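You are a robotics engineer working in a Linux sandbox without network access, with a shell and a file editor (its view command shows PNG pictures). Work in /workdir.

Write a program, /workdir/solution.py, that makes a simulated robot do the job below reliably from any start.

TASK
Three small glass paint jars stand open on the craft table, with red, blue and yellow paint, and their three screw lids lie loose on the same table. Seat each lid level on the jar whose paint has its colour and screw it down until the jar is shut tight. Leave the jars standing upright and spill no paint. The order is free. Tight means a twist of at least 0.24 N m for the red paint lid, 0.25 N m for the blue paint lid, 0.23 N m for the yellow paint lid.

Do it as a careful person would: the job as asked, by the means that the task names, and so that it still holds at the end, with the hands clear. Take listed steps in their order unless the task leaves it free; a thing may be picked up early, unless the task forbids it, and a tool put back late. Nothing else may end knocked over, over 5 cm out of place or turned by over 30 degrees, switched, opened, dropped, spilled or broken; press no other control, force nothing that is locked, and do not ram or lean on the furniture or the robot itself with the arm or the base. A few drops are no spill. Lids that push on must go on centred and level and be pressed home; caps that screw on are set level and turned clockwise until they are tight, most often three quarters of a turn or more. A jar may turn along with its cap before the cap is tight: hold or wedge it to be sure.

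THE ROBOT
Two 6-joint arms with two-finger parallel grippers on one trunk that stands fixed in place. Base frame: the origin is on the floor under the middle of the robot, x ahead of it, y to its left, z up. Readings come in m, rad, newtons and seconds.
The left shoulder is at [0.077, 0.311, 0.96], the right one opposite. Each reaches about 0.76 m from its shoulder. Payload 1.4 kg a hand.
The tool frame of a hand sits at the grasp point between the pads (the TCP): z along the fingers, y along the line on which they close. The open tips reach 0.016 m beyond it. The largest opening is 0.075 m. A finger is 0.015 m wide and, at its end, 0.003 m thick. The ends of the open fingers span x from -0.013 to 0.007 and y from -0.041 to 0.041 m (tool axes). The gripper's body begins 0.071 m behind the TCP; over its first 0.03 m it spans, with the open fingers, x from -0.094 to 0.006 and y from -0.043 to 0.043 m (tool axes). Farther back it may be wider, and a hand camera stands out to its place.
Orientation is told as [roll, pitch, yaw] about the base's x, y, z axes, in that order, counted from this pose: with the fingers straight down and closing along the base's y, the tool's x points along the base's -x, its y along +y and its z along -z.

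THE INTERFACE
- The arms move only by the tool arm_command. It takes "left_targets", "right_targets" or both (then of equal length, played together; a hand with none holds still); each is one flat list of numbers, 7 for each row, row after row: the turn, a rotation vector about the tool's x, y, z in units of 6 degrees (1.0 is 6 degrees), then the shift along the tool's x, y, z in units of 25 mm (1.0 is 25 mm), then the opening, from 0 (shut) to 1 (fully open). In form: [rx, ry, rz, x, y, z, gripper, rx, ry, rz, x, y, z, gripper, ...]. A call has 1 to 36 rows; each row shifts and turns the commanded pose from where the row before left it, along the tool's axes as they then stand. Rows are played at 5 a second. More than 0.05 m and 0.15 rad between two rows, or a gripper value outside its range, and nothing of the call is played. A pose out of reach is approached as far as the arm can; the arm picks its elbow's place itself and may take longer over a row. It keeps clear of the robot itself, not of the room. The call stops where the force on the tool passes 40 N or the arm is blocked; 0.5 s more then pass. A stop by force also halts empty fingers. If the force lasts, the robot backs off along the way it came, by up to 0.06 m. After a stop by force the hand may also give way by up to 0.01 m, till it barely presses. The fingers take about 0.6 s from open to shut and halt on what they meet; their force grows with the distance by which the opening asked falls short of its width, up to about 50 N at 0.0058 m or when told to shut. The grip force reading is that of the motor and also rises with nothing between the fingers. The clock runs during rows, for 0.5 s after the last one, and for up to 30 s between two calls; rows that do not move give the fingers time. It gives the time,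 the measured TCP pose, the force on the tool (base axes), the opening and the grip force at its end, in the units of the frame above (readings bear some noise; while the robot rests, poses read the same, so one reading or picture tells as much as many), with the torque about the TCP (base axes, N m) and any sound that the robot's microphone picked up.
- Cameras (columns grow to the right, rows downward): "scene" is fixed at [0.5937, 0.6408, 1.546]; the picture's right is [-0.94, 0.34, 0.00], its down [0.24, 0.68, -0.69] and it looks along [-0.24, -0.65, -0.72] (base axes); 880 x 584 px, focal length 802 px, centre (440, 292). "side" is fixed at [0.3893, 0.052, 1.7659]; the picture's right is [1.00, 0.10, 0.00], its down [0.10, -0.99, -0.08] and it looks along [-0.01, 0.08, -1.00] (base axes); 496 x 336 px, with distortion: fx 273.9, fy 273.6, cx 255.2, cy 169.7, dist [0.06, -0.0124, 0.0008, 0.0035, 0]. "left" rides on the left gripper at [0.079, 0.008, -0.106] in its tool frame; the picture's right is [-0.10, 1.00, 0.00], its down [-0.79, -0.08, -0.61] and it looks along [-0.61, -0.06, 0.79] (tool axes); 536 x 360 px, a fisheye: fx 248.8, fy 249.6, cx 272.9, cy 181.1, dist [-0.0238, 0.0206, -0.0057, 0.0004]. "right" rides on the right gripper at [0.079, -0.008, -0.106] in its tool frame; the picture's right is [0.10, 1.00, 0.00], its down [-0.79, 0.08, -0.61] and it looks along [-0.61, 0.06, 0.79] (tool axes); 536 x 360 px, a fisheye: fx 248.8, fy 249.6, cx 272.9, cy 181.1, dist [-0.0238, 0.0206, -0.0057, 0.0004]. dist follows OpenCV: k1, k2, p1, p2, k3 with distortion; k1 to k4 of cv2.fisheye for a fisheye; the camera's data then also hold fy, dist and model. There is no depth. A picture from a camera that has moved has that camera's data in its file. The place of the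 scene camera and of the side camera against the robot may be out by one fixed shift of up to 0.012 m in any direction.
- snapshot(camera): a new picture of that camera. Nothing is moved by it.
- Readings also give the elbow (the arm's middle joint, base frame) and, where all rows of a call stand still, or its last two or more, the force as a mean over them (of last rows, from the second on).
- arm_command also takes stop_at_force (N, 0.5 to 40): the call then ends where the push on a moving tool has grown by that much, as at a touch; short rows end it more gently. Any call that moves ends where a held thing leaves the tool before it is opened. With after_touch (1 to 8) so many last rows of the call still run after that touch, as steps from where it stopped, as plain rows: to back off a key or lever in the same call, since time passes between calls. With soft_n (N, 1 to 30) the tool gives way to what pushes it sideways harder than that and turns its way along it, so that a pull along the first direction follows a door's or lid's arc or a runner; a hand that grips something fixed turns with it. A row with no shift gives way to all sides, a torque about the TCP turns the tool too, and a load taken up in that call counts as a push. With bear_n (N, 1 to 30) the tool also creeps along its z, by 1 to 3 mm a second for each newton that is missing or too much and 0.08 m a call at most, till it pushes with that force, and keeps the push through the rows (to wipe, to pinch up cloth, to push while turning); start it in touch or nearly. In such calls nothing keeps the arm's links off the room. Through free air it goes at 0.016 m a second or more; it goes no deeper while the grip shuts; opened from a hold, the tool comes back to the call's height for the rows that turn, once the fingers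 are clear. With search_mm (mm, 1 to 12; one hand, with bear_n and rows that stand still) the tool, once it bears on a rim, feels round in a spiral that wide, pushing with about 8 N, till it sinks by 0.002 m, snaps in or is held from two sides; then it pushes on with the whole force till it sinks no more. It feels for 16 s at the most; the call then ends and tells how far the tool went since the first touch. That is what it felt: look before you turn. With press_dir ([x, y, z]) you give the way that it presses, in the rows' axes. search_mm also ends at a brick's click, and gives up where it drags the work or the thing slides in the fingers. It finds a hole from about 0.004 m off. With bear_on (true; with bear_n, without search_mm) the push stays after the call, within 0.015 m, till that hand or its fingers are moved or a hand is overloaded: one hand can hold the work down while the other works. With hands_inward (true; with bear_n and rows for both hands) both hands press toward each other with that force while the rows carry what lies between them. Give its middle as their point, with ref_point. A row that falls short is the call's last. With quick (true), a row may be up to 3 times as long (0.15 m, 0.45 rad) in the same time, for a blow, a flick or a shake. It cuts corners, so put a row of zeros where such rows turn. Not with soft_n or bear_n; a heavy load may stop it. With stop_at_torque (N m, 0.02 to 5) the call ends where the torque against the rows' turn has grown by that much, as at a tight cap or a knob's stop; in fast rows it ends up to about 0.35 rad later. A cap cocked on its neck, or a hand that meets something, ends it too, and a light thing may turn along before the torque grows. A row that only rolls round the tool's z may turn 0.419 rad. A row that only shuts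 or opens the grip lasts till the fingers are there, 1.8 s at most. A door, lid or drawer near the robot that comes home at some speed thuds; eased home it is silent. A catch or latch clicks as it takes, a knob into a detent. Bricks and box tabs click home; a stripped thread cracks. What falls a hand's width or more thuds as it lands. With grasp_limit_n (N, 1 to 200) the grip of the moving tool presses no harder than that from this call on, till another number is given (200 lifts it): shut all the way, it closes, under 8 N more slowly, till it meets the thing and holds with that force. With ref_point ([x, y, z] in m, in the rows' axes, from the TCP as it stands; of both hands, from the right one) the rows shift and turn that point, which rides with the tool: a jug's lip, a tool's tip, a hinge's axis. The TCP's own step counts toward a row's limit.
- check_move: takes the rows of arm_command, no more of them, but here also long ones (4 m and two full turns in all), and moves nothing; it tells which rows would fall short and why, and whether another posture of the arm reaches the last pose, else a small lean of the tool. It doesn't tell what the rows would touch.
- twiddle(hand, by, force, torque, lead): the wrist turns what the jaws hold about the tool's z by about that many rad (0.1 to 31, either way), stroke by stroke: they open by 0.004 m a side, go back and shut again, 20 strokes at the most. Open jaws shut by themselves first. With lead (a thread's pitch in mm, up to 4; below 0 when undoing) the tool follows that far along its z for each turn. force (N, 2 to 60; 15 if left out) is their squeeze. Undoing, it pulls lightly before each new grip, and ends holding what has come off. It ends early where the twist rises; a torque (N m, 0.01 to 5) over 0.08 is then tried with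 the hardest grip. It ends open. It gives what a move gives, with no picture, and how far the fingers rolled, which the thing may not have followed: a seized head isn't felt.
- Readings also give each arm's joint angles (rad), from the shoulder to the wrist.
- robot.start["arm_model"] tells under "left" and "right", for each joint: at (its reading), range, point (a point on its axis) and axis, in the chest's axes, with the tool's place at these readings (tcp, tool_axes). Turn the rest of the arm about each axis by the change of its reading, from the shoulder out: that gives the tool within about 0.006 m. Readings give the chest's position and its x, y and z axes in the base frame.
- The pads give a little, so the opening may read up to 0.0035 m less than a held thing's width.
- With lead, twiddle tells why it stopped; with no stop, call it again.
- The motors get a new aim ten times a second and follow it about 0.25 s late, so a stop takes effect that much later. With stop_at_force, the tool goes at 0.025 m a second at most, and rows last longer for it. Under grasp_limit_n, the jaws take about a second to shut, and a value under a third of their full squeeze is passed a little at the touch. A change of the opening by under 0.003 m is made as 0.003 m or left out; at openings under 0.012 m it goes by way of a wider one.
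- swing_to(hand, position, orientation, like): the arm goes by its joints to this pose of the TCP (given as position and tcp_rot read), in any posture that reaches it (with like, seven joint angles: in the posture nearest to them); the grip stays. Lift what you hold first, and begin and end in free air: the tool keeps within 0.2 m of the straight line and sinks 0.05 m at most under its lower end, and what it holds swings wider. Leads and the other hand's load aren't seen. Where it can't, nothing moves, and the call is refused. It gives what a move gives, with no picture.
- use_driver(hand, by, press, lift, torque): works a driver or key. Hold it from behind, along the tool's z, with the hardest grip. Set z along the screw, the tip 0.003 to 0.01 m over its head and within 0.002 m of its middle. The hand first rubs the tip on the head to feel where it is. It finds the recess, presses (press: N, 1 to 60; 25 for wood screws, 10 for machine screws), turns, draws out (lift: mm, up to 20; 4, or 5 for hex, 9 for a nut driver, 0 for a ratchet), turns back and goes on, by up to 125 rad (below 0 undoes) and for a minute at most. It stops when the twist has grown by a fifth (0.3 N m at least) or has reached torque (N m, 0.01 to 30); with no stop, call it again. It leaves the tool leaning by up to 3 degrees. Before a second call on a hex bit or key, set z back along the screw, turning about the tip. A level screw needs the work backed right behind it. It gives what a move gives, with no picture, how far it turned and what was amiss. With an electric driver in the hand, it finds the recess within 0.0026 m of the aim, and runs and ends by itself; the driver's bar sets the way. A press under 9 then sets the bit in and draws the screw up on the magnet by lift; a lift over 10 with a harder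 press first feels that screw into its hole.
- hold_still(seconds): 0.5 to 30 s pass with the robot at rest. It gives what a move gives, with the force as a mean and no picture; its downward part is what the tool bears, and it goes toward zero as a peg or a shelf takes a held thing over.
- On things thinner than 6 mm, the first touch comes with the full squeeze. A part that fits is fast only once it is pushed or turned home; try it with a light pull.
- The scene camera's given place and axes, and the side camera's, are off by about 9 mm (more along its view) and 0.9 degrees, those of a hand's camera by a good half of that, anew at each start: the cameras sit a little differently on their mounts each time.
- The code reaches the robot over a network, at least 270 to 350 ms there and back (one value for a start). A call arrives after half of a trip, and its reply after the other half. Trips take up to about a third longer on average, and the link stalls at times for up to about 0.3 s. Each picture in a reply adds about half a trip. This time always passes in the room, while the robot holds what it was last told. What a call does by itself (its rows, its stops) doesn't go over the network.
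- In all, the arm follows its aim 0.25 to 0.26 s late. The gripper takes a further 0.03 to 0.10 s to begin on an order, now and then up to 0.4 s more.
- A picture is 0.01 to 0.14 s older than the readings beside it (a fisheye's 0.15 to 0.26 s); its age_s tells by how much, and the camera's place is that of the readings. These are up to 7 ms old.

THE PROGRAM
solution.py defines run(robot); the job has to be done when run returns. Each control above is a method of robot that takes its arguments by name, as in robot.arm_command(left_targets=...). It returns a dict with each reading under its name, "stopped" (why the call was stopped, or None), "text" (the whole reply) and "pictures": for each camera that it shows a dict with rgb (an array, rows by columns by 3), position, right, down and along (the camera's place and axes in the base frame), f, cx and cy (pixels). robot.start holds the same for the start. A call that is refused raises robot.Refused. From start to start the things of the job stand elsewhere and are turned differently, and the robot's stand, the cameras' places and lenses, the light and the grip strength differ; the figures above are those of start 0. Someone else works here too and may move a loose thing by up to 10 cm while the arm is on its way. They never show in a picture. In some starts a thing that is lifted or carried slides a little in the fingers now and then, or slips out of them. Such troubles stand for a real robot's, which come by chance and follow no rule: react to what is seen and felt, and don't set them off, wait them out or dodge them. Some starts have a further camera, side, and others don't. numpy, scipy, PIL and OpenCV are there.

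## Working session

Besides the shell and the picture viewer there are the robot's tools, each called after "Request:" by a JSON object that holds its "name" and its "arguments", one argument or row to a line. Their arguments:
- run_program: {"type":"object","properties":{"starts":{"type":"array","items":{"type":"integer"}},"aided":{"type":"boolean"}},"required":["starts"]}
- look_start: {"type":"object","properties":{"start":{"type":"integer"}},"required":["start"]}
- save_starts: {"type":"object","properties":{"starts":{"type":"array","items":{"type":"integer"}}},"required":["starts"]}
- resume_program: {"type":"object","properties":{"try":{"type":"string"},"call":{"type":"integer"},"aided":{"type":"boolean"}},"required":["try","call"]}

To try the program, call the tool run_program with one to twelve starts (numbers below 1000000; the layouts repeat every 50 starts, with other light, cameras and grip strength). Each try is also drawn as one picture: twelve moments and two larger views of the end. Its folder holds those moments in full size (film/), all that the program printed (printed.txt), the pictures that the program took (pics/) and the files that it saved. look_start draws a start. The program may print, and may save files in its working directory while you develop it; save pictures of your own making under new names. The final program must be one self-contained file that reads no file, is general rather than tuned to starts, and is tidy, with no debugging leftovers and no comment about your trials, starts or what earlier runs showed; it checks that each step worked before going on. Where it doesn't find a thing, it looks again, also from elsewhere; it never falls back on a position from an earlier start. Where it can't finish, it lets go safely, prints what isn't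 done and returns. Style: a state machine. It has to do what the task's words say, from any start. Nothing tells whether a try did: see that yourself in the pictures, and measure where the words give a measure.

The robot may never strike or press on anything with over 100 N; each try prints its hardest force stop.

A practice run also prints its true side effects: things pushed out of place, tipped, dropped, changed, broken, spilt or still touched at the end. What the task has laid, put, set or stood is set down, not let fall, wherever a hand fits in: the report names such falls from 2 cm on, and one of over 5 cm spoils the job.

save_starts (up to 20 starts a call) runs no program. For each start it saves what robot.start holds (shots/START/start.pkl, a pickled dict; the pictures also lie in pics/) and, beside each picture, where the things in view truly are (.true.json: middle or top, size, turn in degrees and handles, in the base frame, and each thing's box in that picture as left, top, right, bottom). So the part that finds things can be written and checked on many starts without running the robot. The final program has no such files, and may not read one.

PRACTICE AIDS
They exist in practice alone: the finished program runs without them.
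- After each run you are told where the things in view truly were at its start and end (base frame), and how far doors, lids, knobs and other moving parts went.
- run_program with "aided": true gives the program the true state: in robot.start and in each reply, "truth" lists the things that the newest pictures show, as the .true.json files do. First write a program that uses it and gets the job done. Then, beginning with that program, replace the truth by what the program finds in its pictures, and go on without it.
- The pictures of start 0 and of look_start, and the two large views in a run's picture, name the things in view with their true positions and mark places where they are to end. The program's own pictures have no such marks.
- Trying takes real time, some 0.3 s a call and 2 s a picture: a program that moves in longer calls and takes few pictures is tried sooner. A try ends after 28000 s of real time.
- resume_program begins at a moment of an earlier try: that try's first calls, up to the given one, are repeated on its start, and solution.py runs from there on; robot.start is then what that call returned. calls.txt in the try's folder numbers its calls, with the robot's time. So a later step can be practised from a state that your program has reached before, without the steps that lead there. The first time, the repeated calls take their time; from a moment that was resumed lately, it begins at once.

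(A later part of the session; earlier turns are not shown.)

Request:
{"name": "run_program", "arguments": {
  "starts": [1,2,3,10,11,12],
  "aided": true
}}

```text
start 1: the program ran to its end; ended at 913 s after 496 calls; force stops 0; side effects: none; picture: runs/017_start1/film.png
truly, at the start (base frame, m): red paint jar middle [0.494, 0.091, 0.794], turned -89.0 degrees; blue paint jar middle [0.469, -0.138, 0.794], turned -14.0 degrees; yellow paint jar middle [0.383, -0.226, 0.794], turned -4.0 degrees; yellow paint lid middle [0.46, -0.26, 0.767], turned -90.0 degrees; blue paint lid middle [0.41, -0.03, 0.767], turned -90.0 degrees; red paint lid middle [0.42, 0.12, 0.767], turned -90.0 degrees; small paper ring middle [0.691, -0.117, 0.781], its own corners [[0.697, -0.145, 0.762], [0.684, -0.143, 0.76], [0.689, -0.089, 0.76], [0.702, -0.09, 0.762]], 34% lying open
truly, at the end (base frame, m): red paint jar middle [0.492, 0.089, 0.794], turned -106.0 degrees; blue paint jar middle [0.469, -0.149, 0.794], turned -14.0 degrees; yellow paint jar middle [0.38, -0.233, 0.794], turned -25.0 degrees; yellow paint lid middle [0.38, -0.233, 0.824], turned -19.0 degrees; blue paint lid middle [0.469, -0.149, 0.824], turned -14.0 degrees; paper beak middle [0.585, -0.515, 0.761], its own corners [[0.574, -0.501, 0.761], [0.581, -0.532, 0.761], [0.596, -0.529, 0.761], [0.589, -0.498, 0.761]], 100% lying open
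truly, parts that move: stapler top turns from -9 (shut) to -140 (open) degrees: -8.9 at the start, -8.9 to -8.9 on the way, -8.9 at the end; staple magazine turns from -7 (shut) to 2 (open) degrees: -6.6 at the start, -6.6 to -6.6 on the way, -6.6 at the end
v1.0 s1.01 | rl [-5.1  6.8 -4.8] m0.03 v0.7 s1.02 | Tjar [494.  91. 794.] y-89.0 t0 | Tlid [420. 120. 767.] y-90.0 t0
   look#400 l top 755.0 edge 268 | rj [-4.5  2.9 -4.6] m0.12 v1.0 s1.02 | rl [-2.7  5.8 -3.2] m0.07 v1.0 s0.97 | Tjar [323. 296. 794.] y-64.0 t0 | Tlid [420. 120. 767.] y-90.0 t0
[730s #400] fetch_lid red
   look#402 l top 754.8 edge 266 | rj  | rl [-4.2  4.7 -5. ] m0.05 v1.0 s0.99 | Tjar [323. 296. 794.] y-64.0 t0 | Tlid [420. 120. 767.] y-90.0 t0
   look#404 l top 754.6 edge 266 | rj  | rl [-2.9  7.4 -5.3] m0.04 v1.0 s0.99 | Tjar [323. 296. 794.] y-64.0 t0 | Tlid [420. 120. 767.] y-90.0 t0
   held [-6.3 -0.2 13.2] [-2.9 -0.1 10.9] 0.023
[750s #412] seat_lid red
   look#415 l top 754.9 edge 266 | rj [-5.2  3.5 -4.9] m0.09 v0.9 s0.99 | Tjar [323. 296. 794.] y-64.0 t0 | Tlid [311. 294. 869.] y-66.0 t18
   held [-7.6 -0.2 15.2] [-2.9 -0.1 10.9] 0.032
   seated at 0.0686
   look#423 l top 755.0 edge 266 | rc [-2.9  2.8 -4.9] m0.07 v1.0 s1.02 | Tjar [326. 296. 794.] y-64.0 t0 | Tlid [326. 296. 827.] y-64.0 t0
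[767s #423] hold_jar red
   look#426 r top 755.3 edge 266 | rc [-7.9  4.4  1.9] m0.13 v0.8 s0.97 | Tjar [326. 296. 794.] y-64.0 t0 | Tlid [326. 296. 827.] y-64.0 t0
[787s #431] screw_lid red
   look#433 l top 755.1 edge 266 | rc [-4.5  3.1 -5.2] m0.05 v0.8 s1.04 | Tjar [328. 294. 794.] y-64.0 t0 | Tlid [327. 295. 827.] y-64.0 t0
   twist 0: 0.08 -0.08   twist -26: 0.07 -0.06
   twist 0: 0.08 -0.05   twist -26: 0.11 -0.02
   twist 0: 0.11 -0.04   twist -26: 0.08 -0.05
   twist 0: 0.16 -0.02   twist -26: 0.13 -0.11
   twist 0: 0.08 -0.05   twist -26: 0.24 -0.22
   twist 20: 0.32 -0.24   twist 14: 0.47 -0.31   twist 8: 0.51 -0.43
   twist 4: 0.51 -0.35
[866s #475] release_jar red
   look#480 r top 755.1 edge 266 | rc [-6.7  5.9 -3. ] m0.13 v0.9 s0.98 | Tjar [329. 292. 794.] y-65.0 t0 | Tlid [329. 292. 824.] y28.0 t0
[875s #480] return_jar red
[875s #480] move_jar red
   look#483 l top 755.3 edge 266 | rc [-6.6  2.3 -4.5] m0.06 v1.0 s0.99 | Tjar [329. 292. 794.] y-65.0 t0 | Tlid [329. 292. 824.] y28.0 t0
   look#495 l top 755.1 edge 266 | rc [-5.7  7.3 -5.1] m0.06 v1.0 s1.02 | Tjar [492.  89. 794.] y-106.0 t0 | Tlid [492.  89. 824.] y-14.0 t0
[908s #495] finish red
Done: the yellow jar is shut tight.
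Done: the blue jar is shut tight.
Done: the red jar is shut tight.
right [ 1.7 -1.3  0.6 -2.5  1.7 -1.1  0.1  0.   0.6] [ 1.1 -1.6 -2. ]
left [-1.   0.3 -0.2  0.9 -0.1  0.2  0.   0.   0.5] [ 4.9 -3.8 -0.8]
troubles {'yellow': 2, 'blue': 1} cpu 26

start 2: the program ran to its end; ended at 635 s after 360 calls; force stops 0; side effects: none; picture: runs/017_start2/film.png
truly, at the start (base frame, m): red paint jar middle [0.515, 0.202, 0.794], turned 137.0 degrees; blue paint jar middle [0.474, 0.033, 0.794], turned 91.0 degrees; yellow paint jar middle [0.407, -0.115, 0.794], turned -173.0 degrees; yellow paint lid middle [0.46, -0.21, 0.767], turned -90.0 degrees; blue paint lid middle [0.41, 0.02, 0.767], turned -90.0 degrees; red paint lid middle [0.42, 0.17, 0.767], turned -90.0 degrees; small paper ring middle [0.691, -0.067, 0.781], its own corners [[0.697, -0.095, 0.762], [0.684, -0.093, 0.76], [0.689, -0.039, 0.76], [0.702, -0.04, 0.762]], 34% lying open
truly, at the end (base frame, m): red paint jar middle [0.519, 0.204, 0.794], turned 125.0 degrees; blue paint jar middle [0.482, 0.026, 0.794], turned 100.0 degrees; yellow paint jar middle [0.316, -0.332, 0.794], turned 150.0 degrees; yellow paint lid middle [0.369, -0.351, 0.767], turned -111.0 degrees; red paint lid middle [0.519, 0.204, 0.824], turned 1.0 degrees; paper beak middle [0.585, -0.465, 0.761], its own corners [[0.574, -0.451, 0.761], [0.581, -0.482, 0.761], [0.596, -0.479, 0.761], [0.589, -0.448, 0.761]], 100% lying open; paper tail middle [0.59, -0.55, 0.761], its own corners [[0.581, -0.521, 0.761], [0.577, -0.569, 0.762], [0.583, -0.572, 0.762], [0.618, -0.538, 0.761]], 100% lying open
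truly, parts that move: stapler top turns from -9 (shut) to -140 (open) degrees: -8.9 at the start, -8.9 to -8.9 on the way, -8.9 at the end; staple magazine turns from -7 (shut) to 2 (open) degrees: -6.6 at the start, -6.6 to -6.6 on the way, -6.6 at the end
9.6] m0.03 v1.0 s0.99 | Tjar [515. 202. 794.] y137.0 t0 | Tlid [420. 170. 767.] y-90.0 t0
   look#261 l top 750.4 edge 266 | rj [-3.4  0.4 -9.8] m0.13 v1.0 s0.96 | rl [-6.  -0.2 -9.5] m0.06 v0.7 s0.92 | Tjar [339. 294. 794.] y138.0 t0 | Tlid [420. 170. 767.] y-90.0 t0
[454s #261] fetch_lid red
   look#263 l top 750.4 edge 266 | rj  | rl [-5.5 -0.1 -9.5] m0.05 v1.0 s0.97 | Tjar [339. 294. 794.] y138.0 t0 | Tlid [420. 170. 767.] y-90.0 t0
   look#265 l top 750.3 edge 266 | rj  | rl [-4.4  2.  -9.5] m0.05 v1.0 s0.98 | Tjar [339. 294. 794.] y138.0 t0 | Tlid [420. 170. 767.] y-90.0 t0
   held [-6.  -0.6 16.4] [-1.7 -0.  12.8] 0.028
[474s #273] seat_lid red
   look#276 l top 750.2 edge 266 | rj [ -3.3   1.7 -10.2] m0.10 v0.9 s0.99 | Tjar [339. 294. 794.] y138.0 t0 | Tlid [330. 295. 871.] y-77.0 t18
   held [-10.3  -1.3  21. ] [-1.7 -0.  12.8] 0.082
   seated at 0.0685
   look#284 l top 750.1 edge 266 | rc [ -1.9   0.1 -10.1] m0.06 v1.0 s1.00 | Tjar [343. 295. 794.] y137.0 t0 | Tlid [343. 295. 827.] y-76.0 t0
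[490s #284] hold_jar red
   look#287 r top 750.2 edge 266 | rc [-2.8 -0.3 -8.5] m0.19 v1.0 s0.99 | Tjar [343. 295. 794.] y137.0 t0 | Tlid [343. 295. 827.] y-76.0 t0
[510s #292] screw_lid red
   look#294 l top 750.2 edge 266 | rc [ -3.7  -0.9 -10.1] m0.09 v0.9 s1.00 | Tjar [344. 294. 794.] y137.0 t0 | Tlid [344. 294. 827.] y-76.0 t0
   twist 0: 0.09 -0.03   twist -26: 0.07 -0.08
   twist 0: 0.1 -0.06   twist -26: 0.07 -0.09
   twist 0: 0.06 -0.09   twist -26: 0.09 -0.03
   twist 0: 0.1 -0.09   twist -26: 0.04 -0.05
   twist 0: 0.11 -0.1   twist -26: 0.31 -0.19
   twist 20: 0.33 -0.26   twist 14: 0.45 -0.32   twist 8: 0.48 -0.39
   twist 4: 0.45 -0.33   twist -2: 0.52 -0.4
[590s #339] release_jar red
   look#344 r top 750.2 edge 266 | rc [ -4.    0.6 -10.1] m0.11 v1.0 s0.97 | Tjar [345. 293. 794.] y137.0 t0 | Tlid [345. 293. 824.] y13.0 t0
[599s #344] return_jar red
[599s #344] move_jar red
   look#347 l top 750.3 edge 266 | rc [-4.5 -1.7 -9.6] m0.05 v1.0 s0.97 | Tjar [345. 293. 794.] y137.0 t0 | Tlid [345. 293. 824.] y13.0 t0
   look#359 l top 750.4 edge 266 | rc [-6.8  2.9 -9.5] m0.04 v1.0 s0.96 | Tjar [519. 204. 794.] y125.0 t0 | Tlid [519. 204. 824.] y1.0 t0
[631s #359] finish red
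Not done: the yellow jar is not shut tight.
Done: the blue jar is shut tight.
Done: the red jar is shut tight.
right [-1.  -0.4  0.8 -1.9 -2.6  1.   0.1  0.1  0.6] [-1.2  0.1 -5.5]
left [-0.3 -0.5 -0.  -0.2 -0.6  0.5  0.1  0.1  0.6] [ 3.8  0.8 -0.1]
troubles {'yellow': 7} cpu 27

start 3: the program ran to its end; ended at 693 s after 366 calls; force stops 0; side effects: none; picture: runs/017_start3/film.png
truly, at the start (base frame, m): red paint jar middle [0.56, 0.225, 0.794], turned 104.0 degrees; blue paint jar middle [0.498, -0.046, 0.794], turned -77.0 degrees; yellow paint jar middle [0.379, -0.113, 0.794], turned 113.0 degrees; blue paint lid middle [0.46, 0.02, 0.767], turned -90.0 degrees; yellow paint lid middle [0.51, -0.21, 0.767], turned -90.0 degrees; red paint lid middle [0.47, 0.17, 0.767], turned -90.0 degrees
truly, at the end (base frame, m): red paint jar middle [0.568, 0.222, 0.794], turned 100.0 degrees; blue paint jar middle [0.5, -0.052, 0.794], turned -72.0 degrees; yellow paint jar middle [0.38, -0.121, 0.794], turned 105.0 degrees; yellow paint lid middle [0.38, -0.121, 0.824], turned 10.0 degrees; red paint lid middle [0.568, 0.222, 0.824], turned 11.0 degrees
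truly, parts that move: stapler top turns from -9 (shut) to -140 (open) degrees: -8.9 at the start, -8.9 to -8.9 on the way, -8.9 at the end
319 | rj [-7.7  9.  -4.4] m0.12 v1.0 s0.96 | rl [-6.3  7.1 -4.1] m0.03 v0.8 s0.98 | Tjar [560. 225. 794.] y104.0 t0 | Tlid [470. 170. 767.] y-90.0 t0
   look#272 l top 756.0 edge 319 | rj [-9.8  4.4 -4.4] m0.10 v1.0 s0.95 | rl [-6.9  6.6 -5. ] m0.05 v1.0 s0.97 | Tjar [392. 326. 794.] y114.0 t0 | Tlid [470. 170. 767.] y-90.0 t0
[515s #272] fetch_lid red
   look#274 l top 756.1 edge 318 | rj  | rl [-6.7  5.6 -4. ] m0.05 v1.0 s0.98 | Tjar [392. 326. 794.] y114.0 t0 | Tlid [470. 170. 767.] y-90.0 t0
   look#276 l top 756.1 edge 318 | rj  | rl [-6.1  7.9 -4.2] m0.05 v1.0 s0.98 | Tjar [392. 326. 794.] y114.0 t0 | Tlid [470. 170. 767.] y-90.0 t0
   held [-6.2  0.1 13.9] [-3.  -0.  10.7] 0.027
[534s #283] seat_lid red
   look#286 l top 755.8 edge 318 | rj [-10.5   4.8  -4.7] m0.07 v0.9 s0.98 | Tjar [392. 326. 794.] y114.0 t0 | Tlid [382. 326. 871.] y-71.0 t15
   held [-6.8 -0.2 15.4] [-3.  -0.  10.7] 0.043
   seated at 0.0685
   look#294 l top 755.7 edge 318 | rc [-9.1  3.8 -4.3] m0.06 v1.0 s1.00 | Tjar [392. 327. 794.] y114.0 t0 | Tlid [392. 327. 827.] y-71.0 t0
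[551s #294] hold_jar red
   look#298 r top 755.8 edge 318 | rc [-8.3  3.2 -4.3] m0.09 v0.8 s0.97 | Tjar [392. 327. 794.] y114.0 t0 | Tlid [392. 327. 827.] y-71.0 t0
[573s #303] screw_lid red
   look#305 l top 755.9 edge 318 | rc [-10.2   3.   -4.4] m0.06 v1.0 s1.00 | Tjar [393. 326. 794.] y114.0 t0 | Tlid [393. 326. 827.] y-71.0 t0
   twist 0: 0.11 -0.08   twist -26: 0.1 -0.07
   twist 0: 0.04 -0.04   twist -26: 0.06 -0.07
   twist 0: 0.06 -0.09   twist -26: 0.14 -0.09
   twist 0: 0.05 -0.04   twist -26: 0.08 -0.09
   twist 0: 0.09 -0.05   twist -26: 0.31 -0.27
   twist 20: 0.41 -0.23   twist 14: 0.48 -0.32
   twist 4: 0.49 -0.34
[645s #344] release_jar red
   look#349 r top 755.9 edge 318 | rc [-8.5  4.3 -5. ] m0.07 v0.8 s0.97 | Tjar [392. 326. 794.] y114.0 t0 | Tlid [392. 326. 824.] y25.0 t0
[654s #349] return_jar red
[654s #349] move_jar red
   look#353 l top 755.7 edge 319 | rc [-9.8  3.2 -4.8] m0.04 v1.0 s0.98 | Tjar [392. 326. 794.] y114.0 t0 | Tlid [392. 326. 824.] y25.0 t0
   look#365 l top 755.7 edge 319 | rc [-10.4   9.   -4.4] m0.04 v1.0 s0.97 | Tjar [568. 222. 794.] y100.0 t0 | Tlid [568. 222. 824.] y11.0 t0
[688s #365] finish red
Done: the yellow jar is shut tight.
Done: the blue jar is shut tight.
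Done: the red jar is shut tight.
right [ 0.8 -0.3 -0.3 -1.6 -0.8 -0.4  0.1  0.1  0.4] [2.8 2.5 6.9]
left [-2.1 -0.1  0.1  1.2 -2.6  0.7  0.1  0.1  0.3] [-2.6 -0.4  5.3]
troubles {'blue': 3} cpu 22

start 10: the program ran to its end; ended at 583 s after 303 calls; force stops 0; side effects: none; picture: runs/017_start10/film.png
truly, at the start (base frame, m): red paint jar middle [0.623, 0.107, 0.794], turned 32.0 degrees; blue paint jar middle [0.618, -0.122, 0.794], turned -140.0 degrees; yellow paint jar middle [0.51, -0.11, 0.794], turned 123.0 degrees; red paint lid middle [0.52, 0.12, 0.767], turned -90.0 degrees; blue paint lid middle [0.51, -0.03, 0.767], turned -90.0 degrees; yellow paint lid middle [0.56, -0.26, 0.767], turned -90.0 degrees
truly, at the end (base frame, m): red paint jar middle [0.632, 0.103, 0.794], turned 26.0 degrees; blue paint jar middle [0.422, -0.209, 0.794], turned -144.0 degrees; yellow paint jar middle [0.514, -0.111, 0.794], turned 131.0 degrees
truly, parts that move: stapler top turns from -9 (shut) to -140 (open) degrees: -8.9 at the start, -8.9 to -8.9 on the way, -8.9 at the end; staple magazine turns from -7 (shut) to 2 (open) degrees: -6.6 at the start, -6.6 to -6.6 on the way, -6.6 at the end
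red
[363s #193] move_jar red
   look#196 l top 758.3 edge 371 | rj [ 0.5  0.6 -1.8] m0.10 v1.0 s0.98 | rl  | Tjar [623. 107. 794.] y32.0 t0 | Tlid [520. 120. 767.] y-90.0 t0
   look#209 l top 758.0 edge 371 | rj [ 3.  -0.6 -2.1] m0.08 v0.9 s0.99 | rl  | Tjar [420. 178. 794.] y31.0 t0 | Tlid [520. 120. 767.] y-90.0 t0
[395s #209] fetch_lid red
   look#211 l top 757.9 edge 370 | rj  | rl [-0.3 -0.7 -2. ] m0.05 v1.0 s0.99 | Tjar [420. 178. 794.] y31.0 t0 | Tlid [520. 120. 767.] y-90.0 t0
   look#213 l top 757.8 edge 370 | rj  | rl [-0.1 -0.9 -2. ] m0.04 v1.0 s0.98 | Tjar [420. 178. 794.] y31.0 t0 | Tlid [520. 120. 767.] y-90.0 t0
   held [-9.2 -0.1 16.3] [-5.4 -0.  13.6] 0.016
[415s #221] seat_lid red
   look#224 l top 757.8 edge 370 | rj [ 3.4 -1.1 -2.2] m0.12 v1.0 s0.98 | Tjar [420. 178. 794.] y31.0 t0 | Tlid [412. 182. 870.] y-88.0 t18
   held [-8.3  0.1 14.3] [-5.4 -0.  13.6] 0.029
   seated at 0.0676
   look#232 l top 757.9 edge 370 | rc [ 3.6 -0.3 -1.9] m0.04 v1.0 s1.00 | Tjar [424. 176. 794.] y31.0 t0 | Tlid [424. 176. 827.] y-87.0 t0
[433s #232] hold_jar red
   look#235 r top 758.8 edge 370 | rc [0.4 0.1 0.8] m0.12 v0.8 s1.01 | Tjar [424. 176. 794.] y31.0 t0 | Tlid [424. 176. 827.] y-87.0 t0
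[452s #239] screw_lid red
   look#241 l top 758.7 edge 370 | rc [ 0.1 -0.9 -1.5] m0.06 v1.0 s1.02 | Tjar [425. 175. 794.] y31.0 t0 | Tlid [425. 175. 827.] y-87.0 t0
   twist 0: 0.09 -0.01   twist -26: 0.11 -0.08
   twist 0: 0.08 -0.07   twist -26: 0.1 -0.03
   twist 0: 0.03 -0.05   twist -26: 0.06 0.0
   twist 0: 0.08 -0.04   twist -26: 0.06 -0.04
   twist 0: 0.08 -0.04   twist -26: 0.32 -0.22
   twist 20: -0.03 0.01   twist -6: 0.47 -0.4   twist -12: 0.66 -0.5
   twist 4: 0.62 -0.51
[535s #283] release_jar red
   look#288 r top 758.8 edge 370 | rc [-1.6  2.6 -0.8] m0.10 v0.8 s0.98 | Tjar [428. 171. 794.] y26.0 t0 | Tlid [428. 171. 824.] y-2.0 t0
[544s #288] return_jar red
[544s #288] move_jar red
   look#291 l top 758.8 edge 370 | rc [-3.9  1.3 -1.3] m0.04 v1.0 s0.95 | Tjar [428. 171. 794.] y26.0 t0 | Tlid [428. 171. 824.] y-2.0 t0
   look#302 l top 758.8 edge 370 | rc [-3.3  1.9 -1.2] m0.04 v1.0 s0.95 | Tjar [632. 103. 794.] y26.0 t0 | Tlid [632. 103. 824.] y-2.0 t0
[578s #302] finish red
Done: the yellow jar is shut tight.
Not done: the blue jar is not shut tight.
Done: the red jar is shut tight.
right [-0.2 -0.6 -0.  -0.9 -1.3 -5.6  0.1  0.   0.4] [-3.1 -0.5  2.8]
left [ 0.5 -0.9 -0.1 -0.6  1.2  0.3  0.1  0.   0.5] [ 3.8 -0.9  1.1]
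troubles {'blue': 7} cpu 22

start 11: the program ran to its end; ended at 538 s after 285 calls; force stops 0; side effects: none; picture: runs/017_start11/film.png
truly, at the start (base frame, m): red paint jar middle [0.523, 0.099, 0.794], turned 135.0 degrees; blue paint jar middle [0.606, -0.013, 0.794], turned 26.0 degrees; yellow paint jar middle [0.483, -0.199, 0.794], turned -10.0 degrees; blue paint lid middle [0.51, 0.02, 0.767], turned -90.0 degrees; yellow paint lid middle [0.56, -0.21, 0.767], turned -90.0 degrees; red paint lid middle [0.52, 0.17, 0.767], turned -90.0 degrees
truly, at the end (base frame, m): red paint jar middle [0.514, 0.084, 0.794], turned 133.0 degrees; blue paint jar middle [0.6, -0.026, 0.794], turned 44.0 degrees; yellow paint jar middle [0.483, -0.199, 0.794], turned -10.0 degrees
0 | Tlid [520. 170. 767.] y-90.0 t0
[356s #189] fetch_lid red
   look#191 l top 752.8 edge 369 | rj [-2.1  7.5 -7.7] m0.12 v1.0 s1.01 | rl [-5.5 10.6 -7.4] m0.05 v1.0 s0.99 | Tjar [423. 112. 794.] y131.0 t0 | Tlid [520. 170. 767.] y-90.0 t0
   look#193 l top 752.8 edge 369 | rj  | rl [-5.2 10.9 -7.3] m0.05 v1.0 s0.98 | Tjar [423. 112. 794.] y131.0 t0 | Tlid [520. 170. 767.] y-90.0 t0
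   held [-4.9 -0.1 12.9] [-3.4 -0.1 11.3] 0.028
[374s #200] seat_lid red
   look#203 l top 752.9 edge 369 | rj [-3.   6.6 -7.4] m0.06 v0.8 s1.00 | Tjar [423. 112. 794.] y131.0 t0 | Tlid [412. 120. 868.] y-103.0 t18
   held [-5.4 -0.4 14.5] [-3.4 -0.1 11.3] 0.028
   seated at 0.0682
   look#211 l top 752.9 edge 369 | rc [-1.2  5.9 -7.1] m0.06 v1.0 s1.02 | Tjar [424. 111. 794.] y131.0 t0 | Tlid [424. 111. 827.] y-102.0 t0
[390s #211] hold_jar red
   look#214 r top 753.1 edge 369 | rc [-1.5  8.9 -6. ] m0.13 v0.8 s0.97 | Tjar [424. 111. 794.] y131.0 t0 | Tlid [424. 111. 827.] y-102.0 t0
[410s #219] screw_lid red
   look#221 l top 752.6 edge 369 | rc [-2.5  7.7 -7.5] m0.05 v1.0 s1.01 | Tjar [427. 107. 794.] y131.0 t0 | Tlid [427. 107. 827.] y-102.0 t0
   twist 0: 0.14 -0.1   twist -26: 0.1 -0.03
   twist 0: 0.09 -0.06   twist -26: 0.05 0.02
   twist 0: 0.14 -0.05   twist -26: 0.15 -0.08
   twist 0: 0.08 0.0   twist -26: 0.09 -0.05
   twist 0: 0.13 0.03   twist -26: 0.34 -0.23
   twist 20: 0.26 -0.29   twist 14: 0.48 -0.35
   twist 4: 0.51 -0.35
[491s #264] release_jar red
   look#269 r top 753.0 edge 369 | rc [-0.3 13.1 -6.1] m0.09 v0.8 s0.96 | Tjar [427. 105. 794.] y130.0 t0 | Tlid [427. 105. 824.] y-7.0 t0
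release_jar: the yellow jar is no longer where it was
[500s #269] recover red
[504s #271] return_jar red
[504s #271] move_jar red
   #272 right hand out of reach, approached as far as the arm can: row 28 (row 28: joint 4 at its end (1 is at the shoulder); short by 0.012 m and 0.035 rad)
   look#274 l top 753.9 edge 372 | rc [-0.1 11.3 -5.7] m0.05 v1.0 s0.99 | Tjar [427. 105. 794.] y130.0 t0 | Tlid [427. 105. 824.] y-7.0 t0
   look#284 l top 754.1 edge 372 | rc [ 2.8 14.4 -5.7] m0.05 v1.0 s0.99 | Tjar [514.  84. 794.] y133.0 t0 | Tlid [514.  84. 824.] y-5.0 t0
[532s #284] finish red
Not done: the yellow jar is not shut tight.
Done: the blue jar is shut tight.
Done: the red jar is shut tight.
right [ 2.3 -1.2  0.2 -4.3  0.9 -2.6  0.1  0.   0.7] [-3.3  2.9  4.1]
left [-2.4 -0.  -0.2  0.8 -0.9  1.5  0.1  0.1  0.5] [-3.5 -0.2  0.8]
troubles {'yellow': 7, 'blue': 5, 'red': 2} cpu 33

start 12: the program ran to its end; ended at 579 s after 328 calls; force stops 0; side effects: none; picture: runs/017_start12/film.png
truly, at the start (base frame, m): red paint jar middle [0.62, 0.147, 0.794], turned 169.0 degrees; blue paint jar middle [0.59, 0.001, 0.794], turned -122.0 degrees; yellow paint jar middle [0.581, -0.136, 0.794], turned 29.0 degrees; blue paint lid middle [0.51, 0.02, 0.767], turned -90.0 degrees; red paint lid middle [0.52, 0.17, 0.767], turned -90.0 degrees; yellow paint lid middle [0.56, -0.21, 0.767], turned -90.0 degrees
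truly, at the end (base frame, m): red paint jar middle [0.5, 0.173, 0.794], turned 166.0 degrees; blue paint jar middle [0.598, 0.009, 0.794], turned -106.0 degrees; yellow paint jar middle [0.421, -0.183, 0.794], turned 34.0 degrees; red paint lid middle [0.5, 0.173, 0.824], turned -4.0 degrees
truly, parts that move: stapler top turns from -9 (shut) to -140 (open) degrees: -8.9 at the start, -8.9 to -8.9 on the way, -8.9 at the end
   look#232 l top 758.7 edge 368 | rj [ 1.3  0.3 -1.2] m0.09 v1.0 s1.00 | rl [ 1.3 -1.2 -0.8] m0.06 v1.0 s0.97 | Tjar [416. 120. 794.] y157.0 t0 | Tlid [520. 170. 767.] y-90.0 t0
[405s #232] fetch_lid red
   look#234 l top 758.5 edge 369 | rj [ 1.2  0.9 -1.8] m0.11 v0.8 s1.02 | rl [ 0.8 -0.6 -1.4] m0.05 v1.0 s0.99 | Tjar [416. 120. 794.] y157.0 t0 | Tlid [520. 170. 767.] y-90.0 t0
   look#236 l top 758.3 edge 369 | rj [ 1.5  0.4 -1.9] m0.13 v1.0 s1.01 | rl [ 0.9 -0.5 -1.7] m0.05 v1.0 s0.99 | Tjar [416. 120. 794.] y157.0 t0 | Tlid [520. 170. 767.] y-90.0 t0
   held [-4.8  0.2 12.1] [-2.1 -0.  11.4] 0.035
[420s #241] seat_lid red
   look#244 l top 758.3 edge 369 | rj [ 0.5 -0.2 -1.9] m0.07 v0.8 s1.01 | Tjar [416. 120. 794.] y157.0 t0 | Tlid [409. 127. 871.] y-103.0 t18
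   held [-6.  -0.3 13.6] [-2.1 -0.  11.4] 0.025
   seated at 0.0676
   look#252 l top 758.2 edge 369 | rc [ 1.9 -0.4 -1.6] m0.06 v1.0 s1.01 | Tjar [419. 119. 794.] y157.0 t0 | Tlid [419. 119. 827.] y-103.0 t0
[436s #252] hold_jar red
   look#255 r top 758.7 edge 369 | rc [ 0.2 -0.5 -0. ] m0.10 v0.8 s0.94 | Tjar [419. 119. 794.] y157.0 t0 | Tlid [419. 119. 827.] y-103.0 t0
[456s #260] screw_lid red
   look#262 l top 758.6 edge 369 | rc [-0.3 -3.  -1.8] m0.04 v1.0 s1.02 | Tjar [420. 118. 794.] y157.0 t0 | Tlid [420. 118. 827.] y-103.0 t0
   twist 0: 0.15 -0.08   twist -26: 0.08 -0.03
   twist 0: 0.1 0.02   twist -26: 0.1 -0.04
   twist 0: 0.05 -0.05   twist -26: 0.11 -0.09
   twist 0: 0.1 -0.04   twist -26: 0.11 -0.03
   twist 0: 0.09 -0.08   twist -26: 0.32 -0.2
   twist 20: 0.33 -0.32   twist 14: 0.45 -0.35   twist 8: 0.5 -0.46
   twist 4: 0.45 -0.31   twist -2: 0.44 -0.44   twist -8: 0.56 -0.44
[537s #309] release_jar red
   look#314 r top 757.6 edge 369 | rc [-1.1 -0.  -1.8] m0.11 v0.8 s0.95 | Tjar [423. 116. 794.] y155.0 t0 | Tlid [423. 116. 824.] y-15.0 t0
[547s #314] return_jar red
[547s #314] move_jar red
   look#317 l top 757.8 edge 369 | rc [ 0.1 -0.2 -1.1] m0.06 v1.0 s0.98 | Tjar [423. 116. 794.] y155.0 t0 | Tlid [423. 116. 824.] y-15.0 t0
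   look#327 l top 757.8 edge 369 | rc [ 0.4  0.2 -2.2] m0.08 v1.0 s0.99 | Tjar [500. 173. 794.] y166.0 t0 | Tlid [500. 173. 824.] y-4.0 t0
[574s #327] finish red
Not done: the yellow jar is not shut tight.
Done: the blue jar is shut tight.
Done: the red jar is shut tight.
right [-1.1 -0.6 -0.2 -0.1 -2.6 -1.3  0.1  0.1  0.4] [ 1.3  0.1 -0.1]
left [ 0.4 -1.2 -0.1 -1.   0.5  1.4  0.1  0.1  0.5] [-9.   0.5  5.3]
troubles {'yellow': 7, 'blue': 1} cpu 23
```

```bash
cd /workdir; ls; ls runs; wc -l src/*; for s in 2 10 11 12; do echo "=== $s"; grep -n -i "trouble\|not done\|isn't" runs/017_start$s/printed.txt | head -30; done
```

```text
an4.py
build.sh
c1.py
c2.py
c3.py
c4.py
c5.py
c6.py
c7.py
c8.py
c9.py
common.py
e1.py
e10.py
e11.py
e12.py
e2.py
e3.py
e4.py
e5.py
e6.py
e7.py
e8.py
e9.py
geo.py
kin.py
lib0.py
lib1.py
model0.py
mont.py
pics
runs
shots
solution.py
src
srch.py
start0
t1.py
t2.py
t3.py
v
vis0.py
003_start0
004_start0
005_start0
006_start0
006_start1
006_start2
007_start0
008_start0
009_start0
010_start0
011_start0
012_start0
013_start1
013_start2
013_start3
013_start4
013_start5
013_start6
014_start0
015_start1
016_start0
017_start1
017_start10
017_start11
017_start12
017_start2
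017_start3
  103 src/a_head.py
  175 src/b_arm.py
  198 src/c_vision.py
  203 src/d_map.py
  234 src/e_plan.py
  380 src/f_job.py
   78 src/z_dev.py
 1371 total
=== 2
132:Not done: the yellow jar is not shut tight.
137:troubles {'yellow': 7} cpu 27
=== 10
123:Not done: the blue jar is not shut tight.
127:troubles {'blue': 7} cpu 22
=== 11
126:Not done: the yellow jar is not shut tight.
131:troubles {'yellow': 7, 'blue': 5, 'red': 2} cpu 33
=== 12
117:Not done: the yellow jar is not shut tight.
122:troubles {'yellow': 7, 'blue': 1} cpu 23
```

```bash
cd /workdir; cat src/f_job.py
```

```text
# ----------------------------------------------------------------------------------------- the job

class Job:
    """The state machine. Each state does one step, checks it and returns the next state."""

    # Poses of the left hand as x, y, z, heading and tilt; the right hand's are their mirror images.
    PARK = (0.25, 0.42, 1.02, 0, 0)
    SURVEY = [(0.30, 0.10, 1.00, 0, 0), (0.37, 0.15, 0.95, -35, 15), (0.38, 0.12, 0.95, 25, -10), (0.42, 0.10, 0.95, 0, 30)]
    SEARCH = [(0.40, 0.28, 0.98, 0, 10), (0.45, 0.12, 0.98, -20, 10), (0.34, 0.04, 0.98, -30, 0), (0.50, 0.25, 0.95, 30, 10)]

    PATIENCE = 7                    # troubles with one colour before it is given up
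    TIGHT = 0.42                    # N m; well over what any of the lids asks for
    SQUEEZE = 21                    # N; the pads then slip on a shut lid before anything is strained
    LID_EDGE = np.array([-0.0205, 0, 0])        # the near inner edge of a lid, from the middle of its foot

    def __init__(self, robot):
        self.robot = robot
        self.arms = [Arm(robot, 'right'), Arm(robot, 'left')]
        self.map = Map(self.arms)
        self.plan = Planner(self.map)
        self.homes, self.turners, self.tight, self.troubles = {}, {}, set(), Counter()
        self.colour = self.trip = self.in_hand = self.station = None
        self.edge_views = []

    @property
    def jar(self):
        return self.map.jars[self.colour]

    @property
    def lid(self):
        return self.map.lids[self.colour]

    def run(self):
        state = self.survey
        while state:
            try:
                state = state()
            except (Trouble, self.robot.Refused) as trouble:
                print(f'{state.__name__}: {trouble}')
                self.troubles[self.colour] += 1
                state = self.recover if sum(self.troubles.values()) < 4 * self.PATIENCE else self.report

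    # ---- small steps

    def go(self, arm, goal):
        arm.play(self.plan.route(arm, goal))

    def visit(self, arm, x, y, z, heading, tilt):
        goal = Pose(np.array([x, arm.side * y, z]), tool_axes(arm.side * heading, tilt))
        if length(arm.pose.p - goal.p) > 0.04:
            self.go(arm, goal)

    def make_way_for(self, arm):
        self.visit(self.plan.partner(arm), *self.PARK)

    def picture(self, arm):
        return View(self.robot.snapshot(camera=arm.name)['pictures'][arm.name], arm)

    def look(self, arm):
        view = self.picture(arm)
        self.map.take_in(view)
        return view

    def look_at(self, thing, arm):
        """Where the thing's foot is seen; anything that has been moved spoils the plan."""
        before = {other: self.map.foot(other) for other in self.map.things if other.site and not other.missing}
        self.look(arm)
        for other, foot in before.items():
            if other.missing or length(self.map.foot(other) - foot) > 0.012:
                raise Trouble(f'{other} is no longer where it was')
        if not thing.sighting:
            thing.missing = True
            raise Trouble(f'{thing} cannot be made out')
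        return thing.seen

    @staticmethod
    def holds(arm, thing):
        return abs(arm.width - (2 * thing.radius - 0.0013)) < 0.003

    def check_hold(self, arm):
        if not self.holds(arm, arm.held):
            raise Trouble(f'{arm.held} is not in the fingers')

    def pick_up(self, thing):
        """Takes the thing as the trip says, looking twice on the way down."""
        grasp, foot = self.trip.grasp, self.map.foot(thing)
        arm = grasp.arm
        self.make_way_for(arm)
        arm.opening = grasp.opening
        self.go(arm, self.plan.overhead(arm, grasp.pose(foot)))
        foot = self.look_at(thing, arm)
        if thing.kind == 'lid':
            arm.move(grasp.pose(foot).raised(0.03))
            foot = self.look_at(thing, arm)
        arm.move(grasp.pose(foot), step=0.008)
        if length(arm.pose.p - grasp.pose(foot).p) > 0.008:
            raise Trouble(f'the fingers did not get down round {thing}')
        arm.settle(grasp.pose(foot), 0.0015)
        arm.grip(0)
        self.in_hand = arm.pose.seeing(Pose(foot, heading_axes(grasp.heading(foot))))
        self.in_hand.p[1] = 0
        arm.held, thing.on_table = thing, False
        self.check_hold(arm)

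    def carry(self):
        """Carries the held thing along the trip's path, feeling after each stretch that it is still there."""
        grasp, lift, path = self.trip
        arm = grasp.arm
        arm.move(arm.pose.raised(lift), step=0.005)
        for first in range(0, len(path), 7):
            self.check_hold(arm)
            arm.follow([self.hand_at(place + lift * UP, grasp.heading(place)) for place in path[first:first + 7]])
        self.check_hold(arm)

    def hand_at(self, foot, heading):
        """The tool's pose that has the held thing upright on this foot."""
        return Pose(foot, heading_axes(heading)).carrying(self.in_hand.inverse())

    def put_down(self, foot):
        grasp = self.trip.grasp
        grasp.arm.move(self.hand_at(foot - 0.002 * UP, grasp.heading(foot)), step=0.004, touching=True)
        self.let_go(grasp.arm, grasp.opening)

    def let_go(self, arm, opening):
        """Opens the fingers, if anything is between them, and draws the hand straight up."""
        if arm.held:
            arm.held.expect_at(arm.pose.point(self.in_hand.p))
            arm.held.on_table, arm.held = True, None
        if 0.01 < arm.width < opening - 0.003:
            arm.grip(opening)
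        arm.move(self.plan.overhead(arm, arm.pose))

    # ---- the states

    def survey(self):
        """Finds each camera's mount from its fingers, then the table's edge and the things."""
        views = []
        for arm in self.arms:
            self.make_way_for(arm)
            for opening, pose in zip((FULL_OPENING, FULL_OPENING, 0.03, 0.03), self.SURVEY):
                arm.opening = opening
                self.visit(arm, *pose)
                views.append(self.picture(arm))
            arm.mount = find_mount(views[-4:])
        self.edge_views = views[::2]
        self.map.find_edge(self.edge_views)
        for view in views:
            self.map.take_in(view)
        return self.choose

    def search(self):
        """Looks for what is missing: from over its last place, then from all over the table."""
        wanted = [thing for thing in (self.jar, self.lid) if thing.on_table and thing.missing]
        near = wanted[0].site.place if wanted[0].site else np.zeros(3)
        for arm in sorted(self.arms, key=lambda arm: length(arm.pivots[0] - near)):
            self.make_way_for(arm)
            arm.opening = FULL_OPENING
            poses = sorted(self.SEARCH + self.SURVEY[:2], key=lambda pose: np.hypot(pose[0] - near[0], arm.side * pose[1] - near[1]))
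            for pose in poses:
                self.visit(arm, *pose)
                self.look(arm)
                if not any(thing.missing for thing in wanted):
                    return self.choose
        self.troubles[self.colour] += 2
        raise Trouble(' and '.join(str(thing) for thing in wanted if thing.missing) + ' cannot be found')

    def choose(self):
        """Picks the colour to work on and the step that it needs next."""
        if not self.edge_views:
            return self.survey
        self.map.find_edge(self.edge_views)
        for colour, jar in self.map.jars.items():
            if not jar.missing:
                self.homes.setdefault(colour, self.map.foot(jar))
        open_colours = [colour for colour in HUES if not self.is_done(colour) and self.troubles[colour] < self.PATIENCE]
        if not open_colours:
            return self.finish
        if self.colour not in open_colours:
            self.colour = min(open_colours, key=lambda colour: self.troubles[colour])
        jar, lid = self.jar, self.lid
        if jar.missing or lid.on_table and lid.missing:
            return self.search
        if self.colour in self.tight:
            return self.return_jar
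        turner = self.turners.get(self.colour)
        self.station = turner and self.plan.station(turner, jar, self.map.foot(jar), 0.003)
        if not self.station:
            return self.bring_jar
        return self.fetch_lid if lid.on_table else self.hold_jar

    def is_done(self, colour):
        jar = self.map.jars[colour]
        return colour in self.tight and not jar.missing and length(self.map.foot(jar) - self.homes[colour]) < 0.04

    def bring_jar(self):
        """Stands the jar by the table's edge, where one hand can hold it from the side."""
        jar, foot = self.jar, self.map.foot(self.jar)
        wanted = self.map.foot(self.lid) if self.lid.on_table else foot
        for turner in sorted(self.arms, key=lambda arm: length(arm.pivots[0] - wanted)):
            self.turners[self.colour] = turner
            goals, here = self.plan.work_places(turner, jar), self.plan.station(turner, jar, foot, 0.008)
            if here and all(2 * self.plan.doubt(here) < goal[2] + 0.15 for goal in goals):
                return self.choose
            self.trip = self.plan.trip(jar, goals, self.arms)
            if self.trip:
                return self.move_jar
        raise Trouble(f'there is no way to bring {jar} to the edge')

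    def return_jar(self):
        self.trip = self.plan.trip(self.jar, self.plan.places_round(self.jar, self.homes[self.colour], 0, 0.03), self.arms)
        if not self.trip:
            raise Trouble(f'there is no way to take {self.jar} back')
        return self.move_jar

    def move_jar(self):
        self.pick_up(self.jar)
        self.carry()
        self.put_down(self.trip.path[-1])
        self.look_at(self.jar, self.trip.grasp.arm)
        return self.choose

    def fetch_lid(self):
        """Carries the lid to the jar's side. One that is hard to reach is set down there and taken anew."""
        lid, turner = self.lid, self.station.turner
        goals = self.plan.places_round(lid, self.map.foot(self.jar), 0.06, 0.12)
        self.trip = self.plan.trip(lid, goals, [turner], steepest=21)
        if self.trip and self.plan.hook_heading(self.trip.grasp, self.jar) is not None:
            self.pick_up(lid)
            self.note_lid(turner)
            self.carry()
            return self.seat_lid
        handy = np.array([self.map.edge + 0.12, turner.side * 0.1, self.map.top])
        self.trip = self.plan.trip(lid, self.plan.places_round(lid, handy, 0, 0.1, apart=0.09), self.arms)
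        if not self.trip or length(self.trip.path[-1] - self.map.foot(lid)) < 0.02:
            raise Trouble(f'there is no way to take {lid}')
        self.pick_up(lid)
        self.carry()
        self.put_down(self.trip.path[-1])
        self.look_at(lid, self.trip.grasp.arm)
        return self.choose

    def held_lid(self, view):
        """The held lid's middle in the tool's axes, as the picture shows it."""
        sighting = match(view, self.colour, 'lid', view.tool.carrying(self.in_hand), self.map.hidden_from(view, self.lid))
        if not sighting:
            raise Trouble(f'{self.lid} does not show between the fingers')
        print('   held', (view.arm.mount.point(sighting.point) * 1e3).round(1), (self.in_hand.point(MIDDLE['lid'] * UP) * 1e3).round(1), round(sighting.misfit, 3))
        return view.arm.mount.point(sighting.point)

    def note_lid(self, arm):
        self.held_lid(self.picture(arm))

    def seat_lid(self):
        """Hooks the leaning lid's near edge behind the neck, levels the lid and presses it down."""
        arm, jar, lid = self.trip.grasp.arm, self.jar, self.lid
        heading = self.plan.hook_heading(self.trip.grasp, jar)
        ahead = heading_axes(heading)[:, 0]
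        pivot = self.in_hand.point(self.LID_EDGE)

        def hand(foot, forward, rise, lean):
            edge = foot + (forward - NECK_RADIUS) * ahead + (JAR_HEIGHT + rise) * UP
            return Pose.placing(self.LID_EDGE, edge, heading_axes(heading, lean)).carrying(self.in_hand.inverse())

        arm.move(self.plan.overhead(arm, arm.pose))
        self.check_hold(arm)
        arm.move(hand(self.map.foot(jar), -0.007, 0.03, HOOK_TILT))
        self.check_hold(arm)
        foot = self.look_at(jar, arm)
        self.held_lid(self.map.views[-1])
        arm.move(hand(foot, -0.007, -0.0045, HOOK_TILT), step=0.007)
        arm.move(hand(foot, 0.005, -0.0045, HOOK_TILT), step=0.003, touching=True)
        arm.move(hand(foot, 0.0045, -0.0045, 0), angle=0.04, pivot=pivot, touching=True)
        arm.move(hand(foot, 0.004, -0.014, 0), step=0.004, touching=True)
        self.check_hold(arm)
        middle = arm.pose.point(self.in_hand.point(MIDDLE['lid'] * UP))
        print('   seated at', round(middle[2] - foot[2], 4))
        if middle[2] - foot[2] > LID_SEATED + 0.004:
            raise Trouble(f'{lid} does not sink onto the neck')
        arm.held, jar.kind = None, 'capped'
        jar.expect_at(middle)
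        self.let_go(arm, self.trip.grasp.opening)
        arm.move(arm.pose.raised(0.02))
        self.look_at(jar, arm)
        return self.choose

    def hold_jar(self):
        """Lowers the other hand round the jar, with its camera beside the table, and grips."""
        _, holder, heading, tilt, _ = self.station
        self.make_way_for(holder)
        holder.opening = FULL_OPENING
        self.go(holder, holding_pose(self.map.foot(self.jar), heading, tilt).raised(0.078))
        goal = holding_pose(self.look_at(self.jar, holder), heading, tilt)
        for height in (0.045, 0.0):
            holder.move(goal.raised(height), step=0.008)
            if length(holder.pose.p - goal.raised(height).p) > 0.008:
                raise Trouble(f'the hand did not get down round {self.jar}')
        holder.settle(goal)
        holder.grip(0)
        if not self.holds(holder, self.jar):
            raise Trouble(f'{self.jar} is not in the fingers')
        return self.screw_lid

    def screw_lid(self):
        """Turns the lid clockwise, stroke by stroke, until two strokes in a row meet a firm twist."""
        turner, heading = self.station.turner, self.station.heading
        turner.opening = STROKE_OPENING
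        self.go(turner, turning_pose(self.map.foot(self.jar), heading).raised(0.04))
        foot = self.look_at(self.jar, turner)
        turner.move(turning_pose(foot, heading), step=0.008)
        twists, firm = [], 0
        for count in range(12):
            firm = firm + 1 if self.stroke(foot - min(0.0005 * count, 0.0025) * UP, 10 if firm else STROKE, twists) else 0
            if firm == 2:
                self.tight.add(self.colour)
                return self.release_jar
        raise Trouble(f'{self.lid} does not get tight')

    def stroke(self, foot, swing, twists):
        """Grips the lid and turns it, in short steps once it resists. Tells whether it has got firm."""
        turner, holder, heading, _, _ = self.station
        start = turning_pose(foot, heading + swing)
        turner.move(start, angle=0.12, pivot=start.local(foot))
        turner.settle(start, 0.0015)
        turner.grip(0, self.SQUEEZE)
        if not self.holds(turner, self.lid):
            raise Trouble(f'{self.lid} is not in the fingers')
        firm = False
        while swing > -STROKE and not firm:
            resists = twists and twists[-1] > min(twists) + 0.1
            swing = max(swing - (6 if resists else STROKE), -STROKE)
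            turner.move(turning_pose(foot - 0.0007 * UP, heading + swing), pivot=start.local(foot), touching=True)
            twists.append(turner.twist)
            firm = twists[-1] > max(min(twists), 0.05) + self.TIGHT
            print(f'   twist {swing}: {turner.twist} {turner.reply[holder.name + "_torque"][2]}', end='')
        print()
        turner.grip(STROKE_OPENING)
        return firm

    def release_jar(self):
        turner, holder = self.station[:2]
        self.let_go(turner, STROKE_OPENING)
        self.make_way_for(holder)
        holder.grip(FULL_OPENING)
        holder.move(holder.pose.raised(0.078), step=0.01)
        self.look_at(self.jar, holder)
        return self.choose

    def recover(self):
        """Sets down what is held, and takes both hands up and away."""
        for arm in sorted(self.arms, key=lambda arm: -arm.pose.p[2]):
            if arm.held and self.holds(arm, arm.held):
                here = arm.pose.point(self.in_hand.p)
                foot = self.plan.free_foot(arm.held, self.trip.grasp, here)
                if length((foot - here)[:2]) > 0.01:
                    self.go(arm, self.hand_at(foot + 0.007 * UP, self.trip.grasp.heading(foot)))
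                self.put_down(foot)
            elif arm.held:
                arm.held.missing = True
            self.let_go(arm, min(arm.width + 0.018, FULL_OPENING) if arm.opening == 0 else 0)
            if self.plan.partner(arm).pose.p[2] < self.map.top + 0.05:
                self.visit(arm, *self.PARK)
        return self.choose

    def finish(self):
        for arm in self.arms:
            self.visit(arm, *self.PARK)
        return self.report

    def report(self):
        for colour, jar in self.map.jars.items():
            if colour not in self.tight:
                print(f'Not done: {jar} is not shut tight.')
            elif not self.is_done(colour):
                print(f'Not done: {jar} is shut tight, but was not seen back in its place.')
            else:
                print(f'Done: {jar} is shut tight.')


def run(robot):
    Job(robot).run()
```

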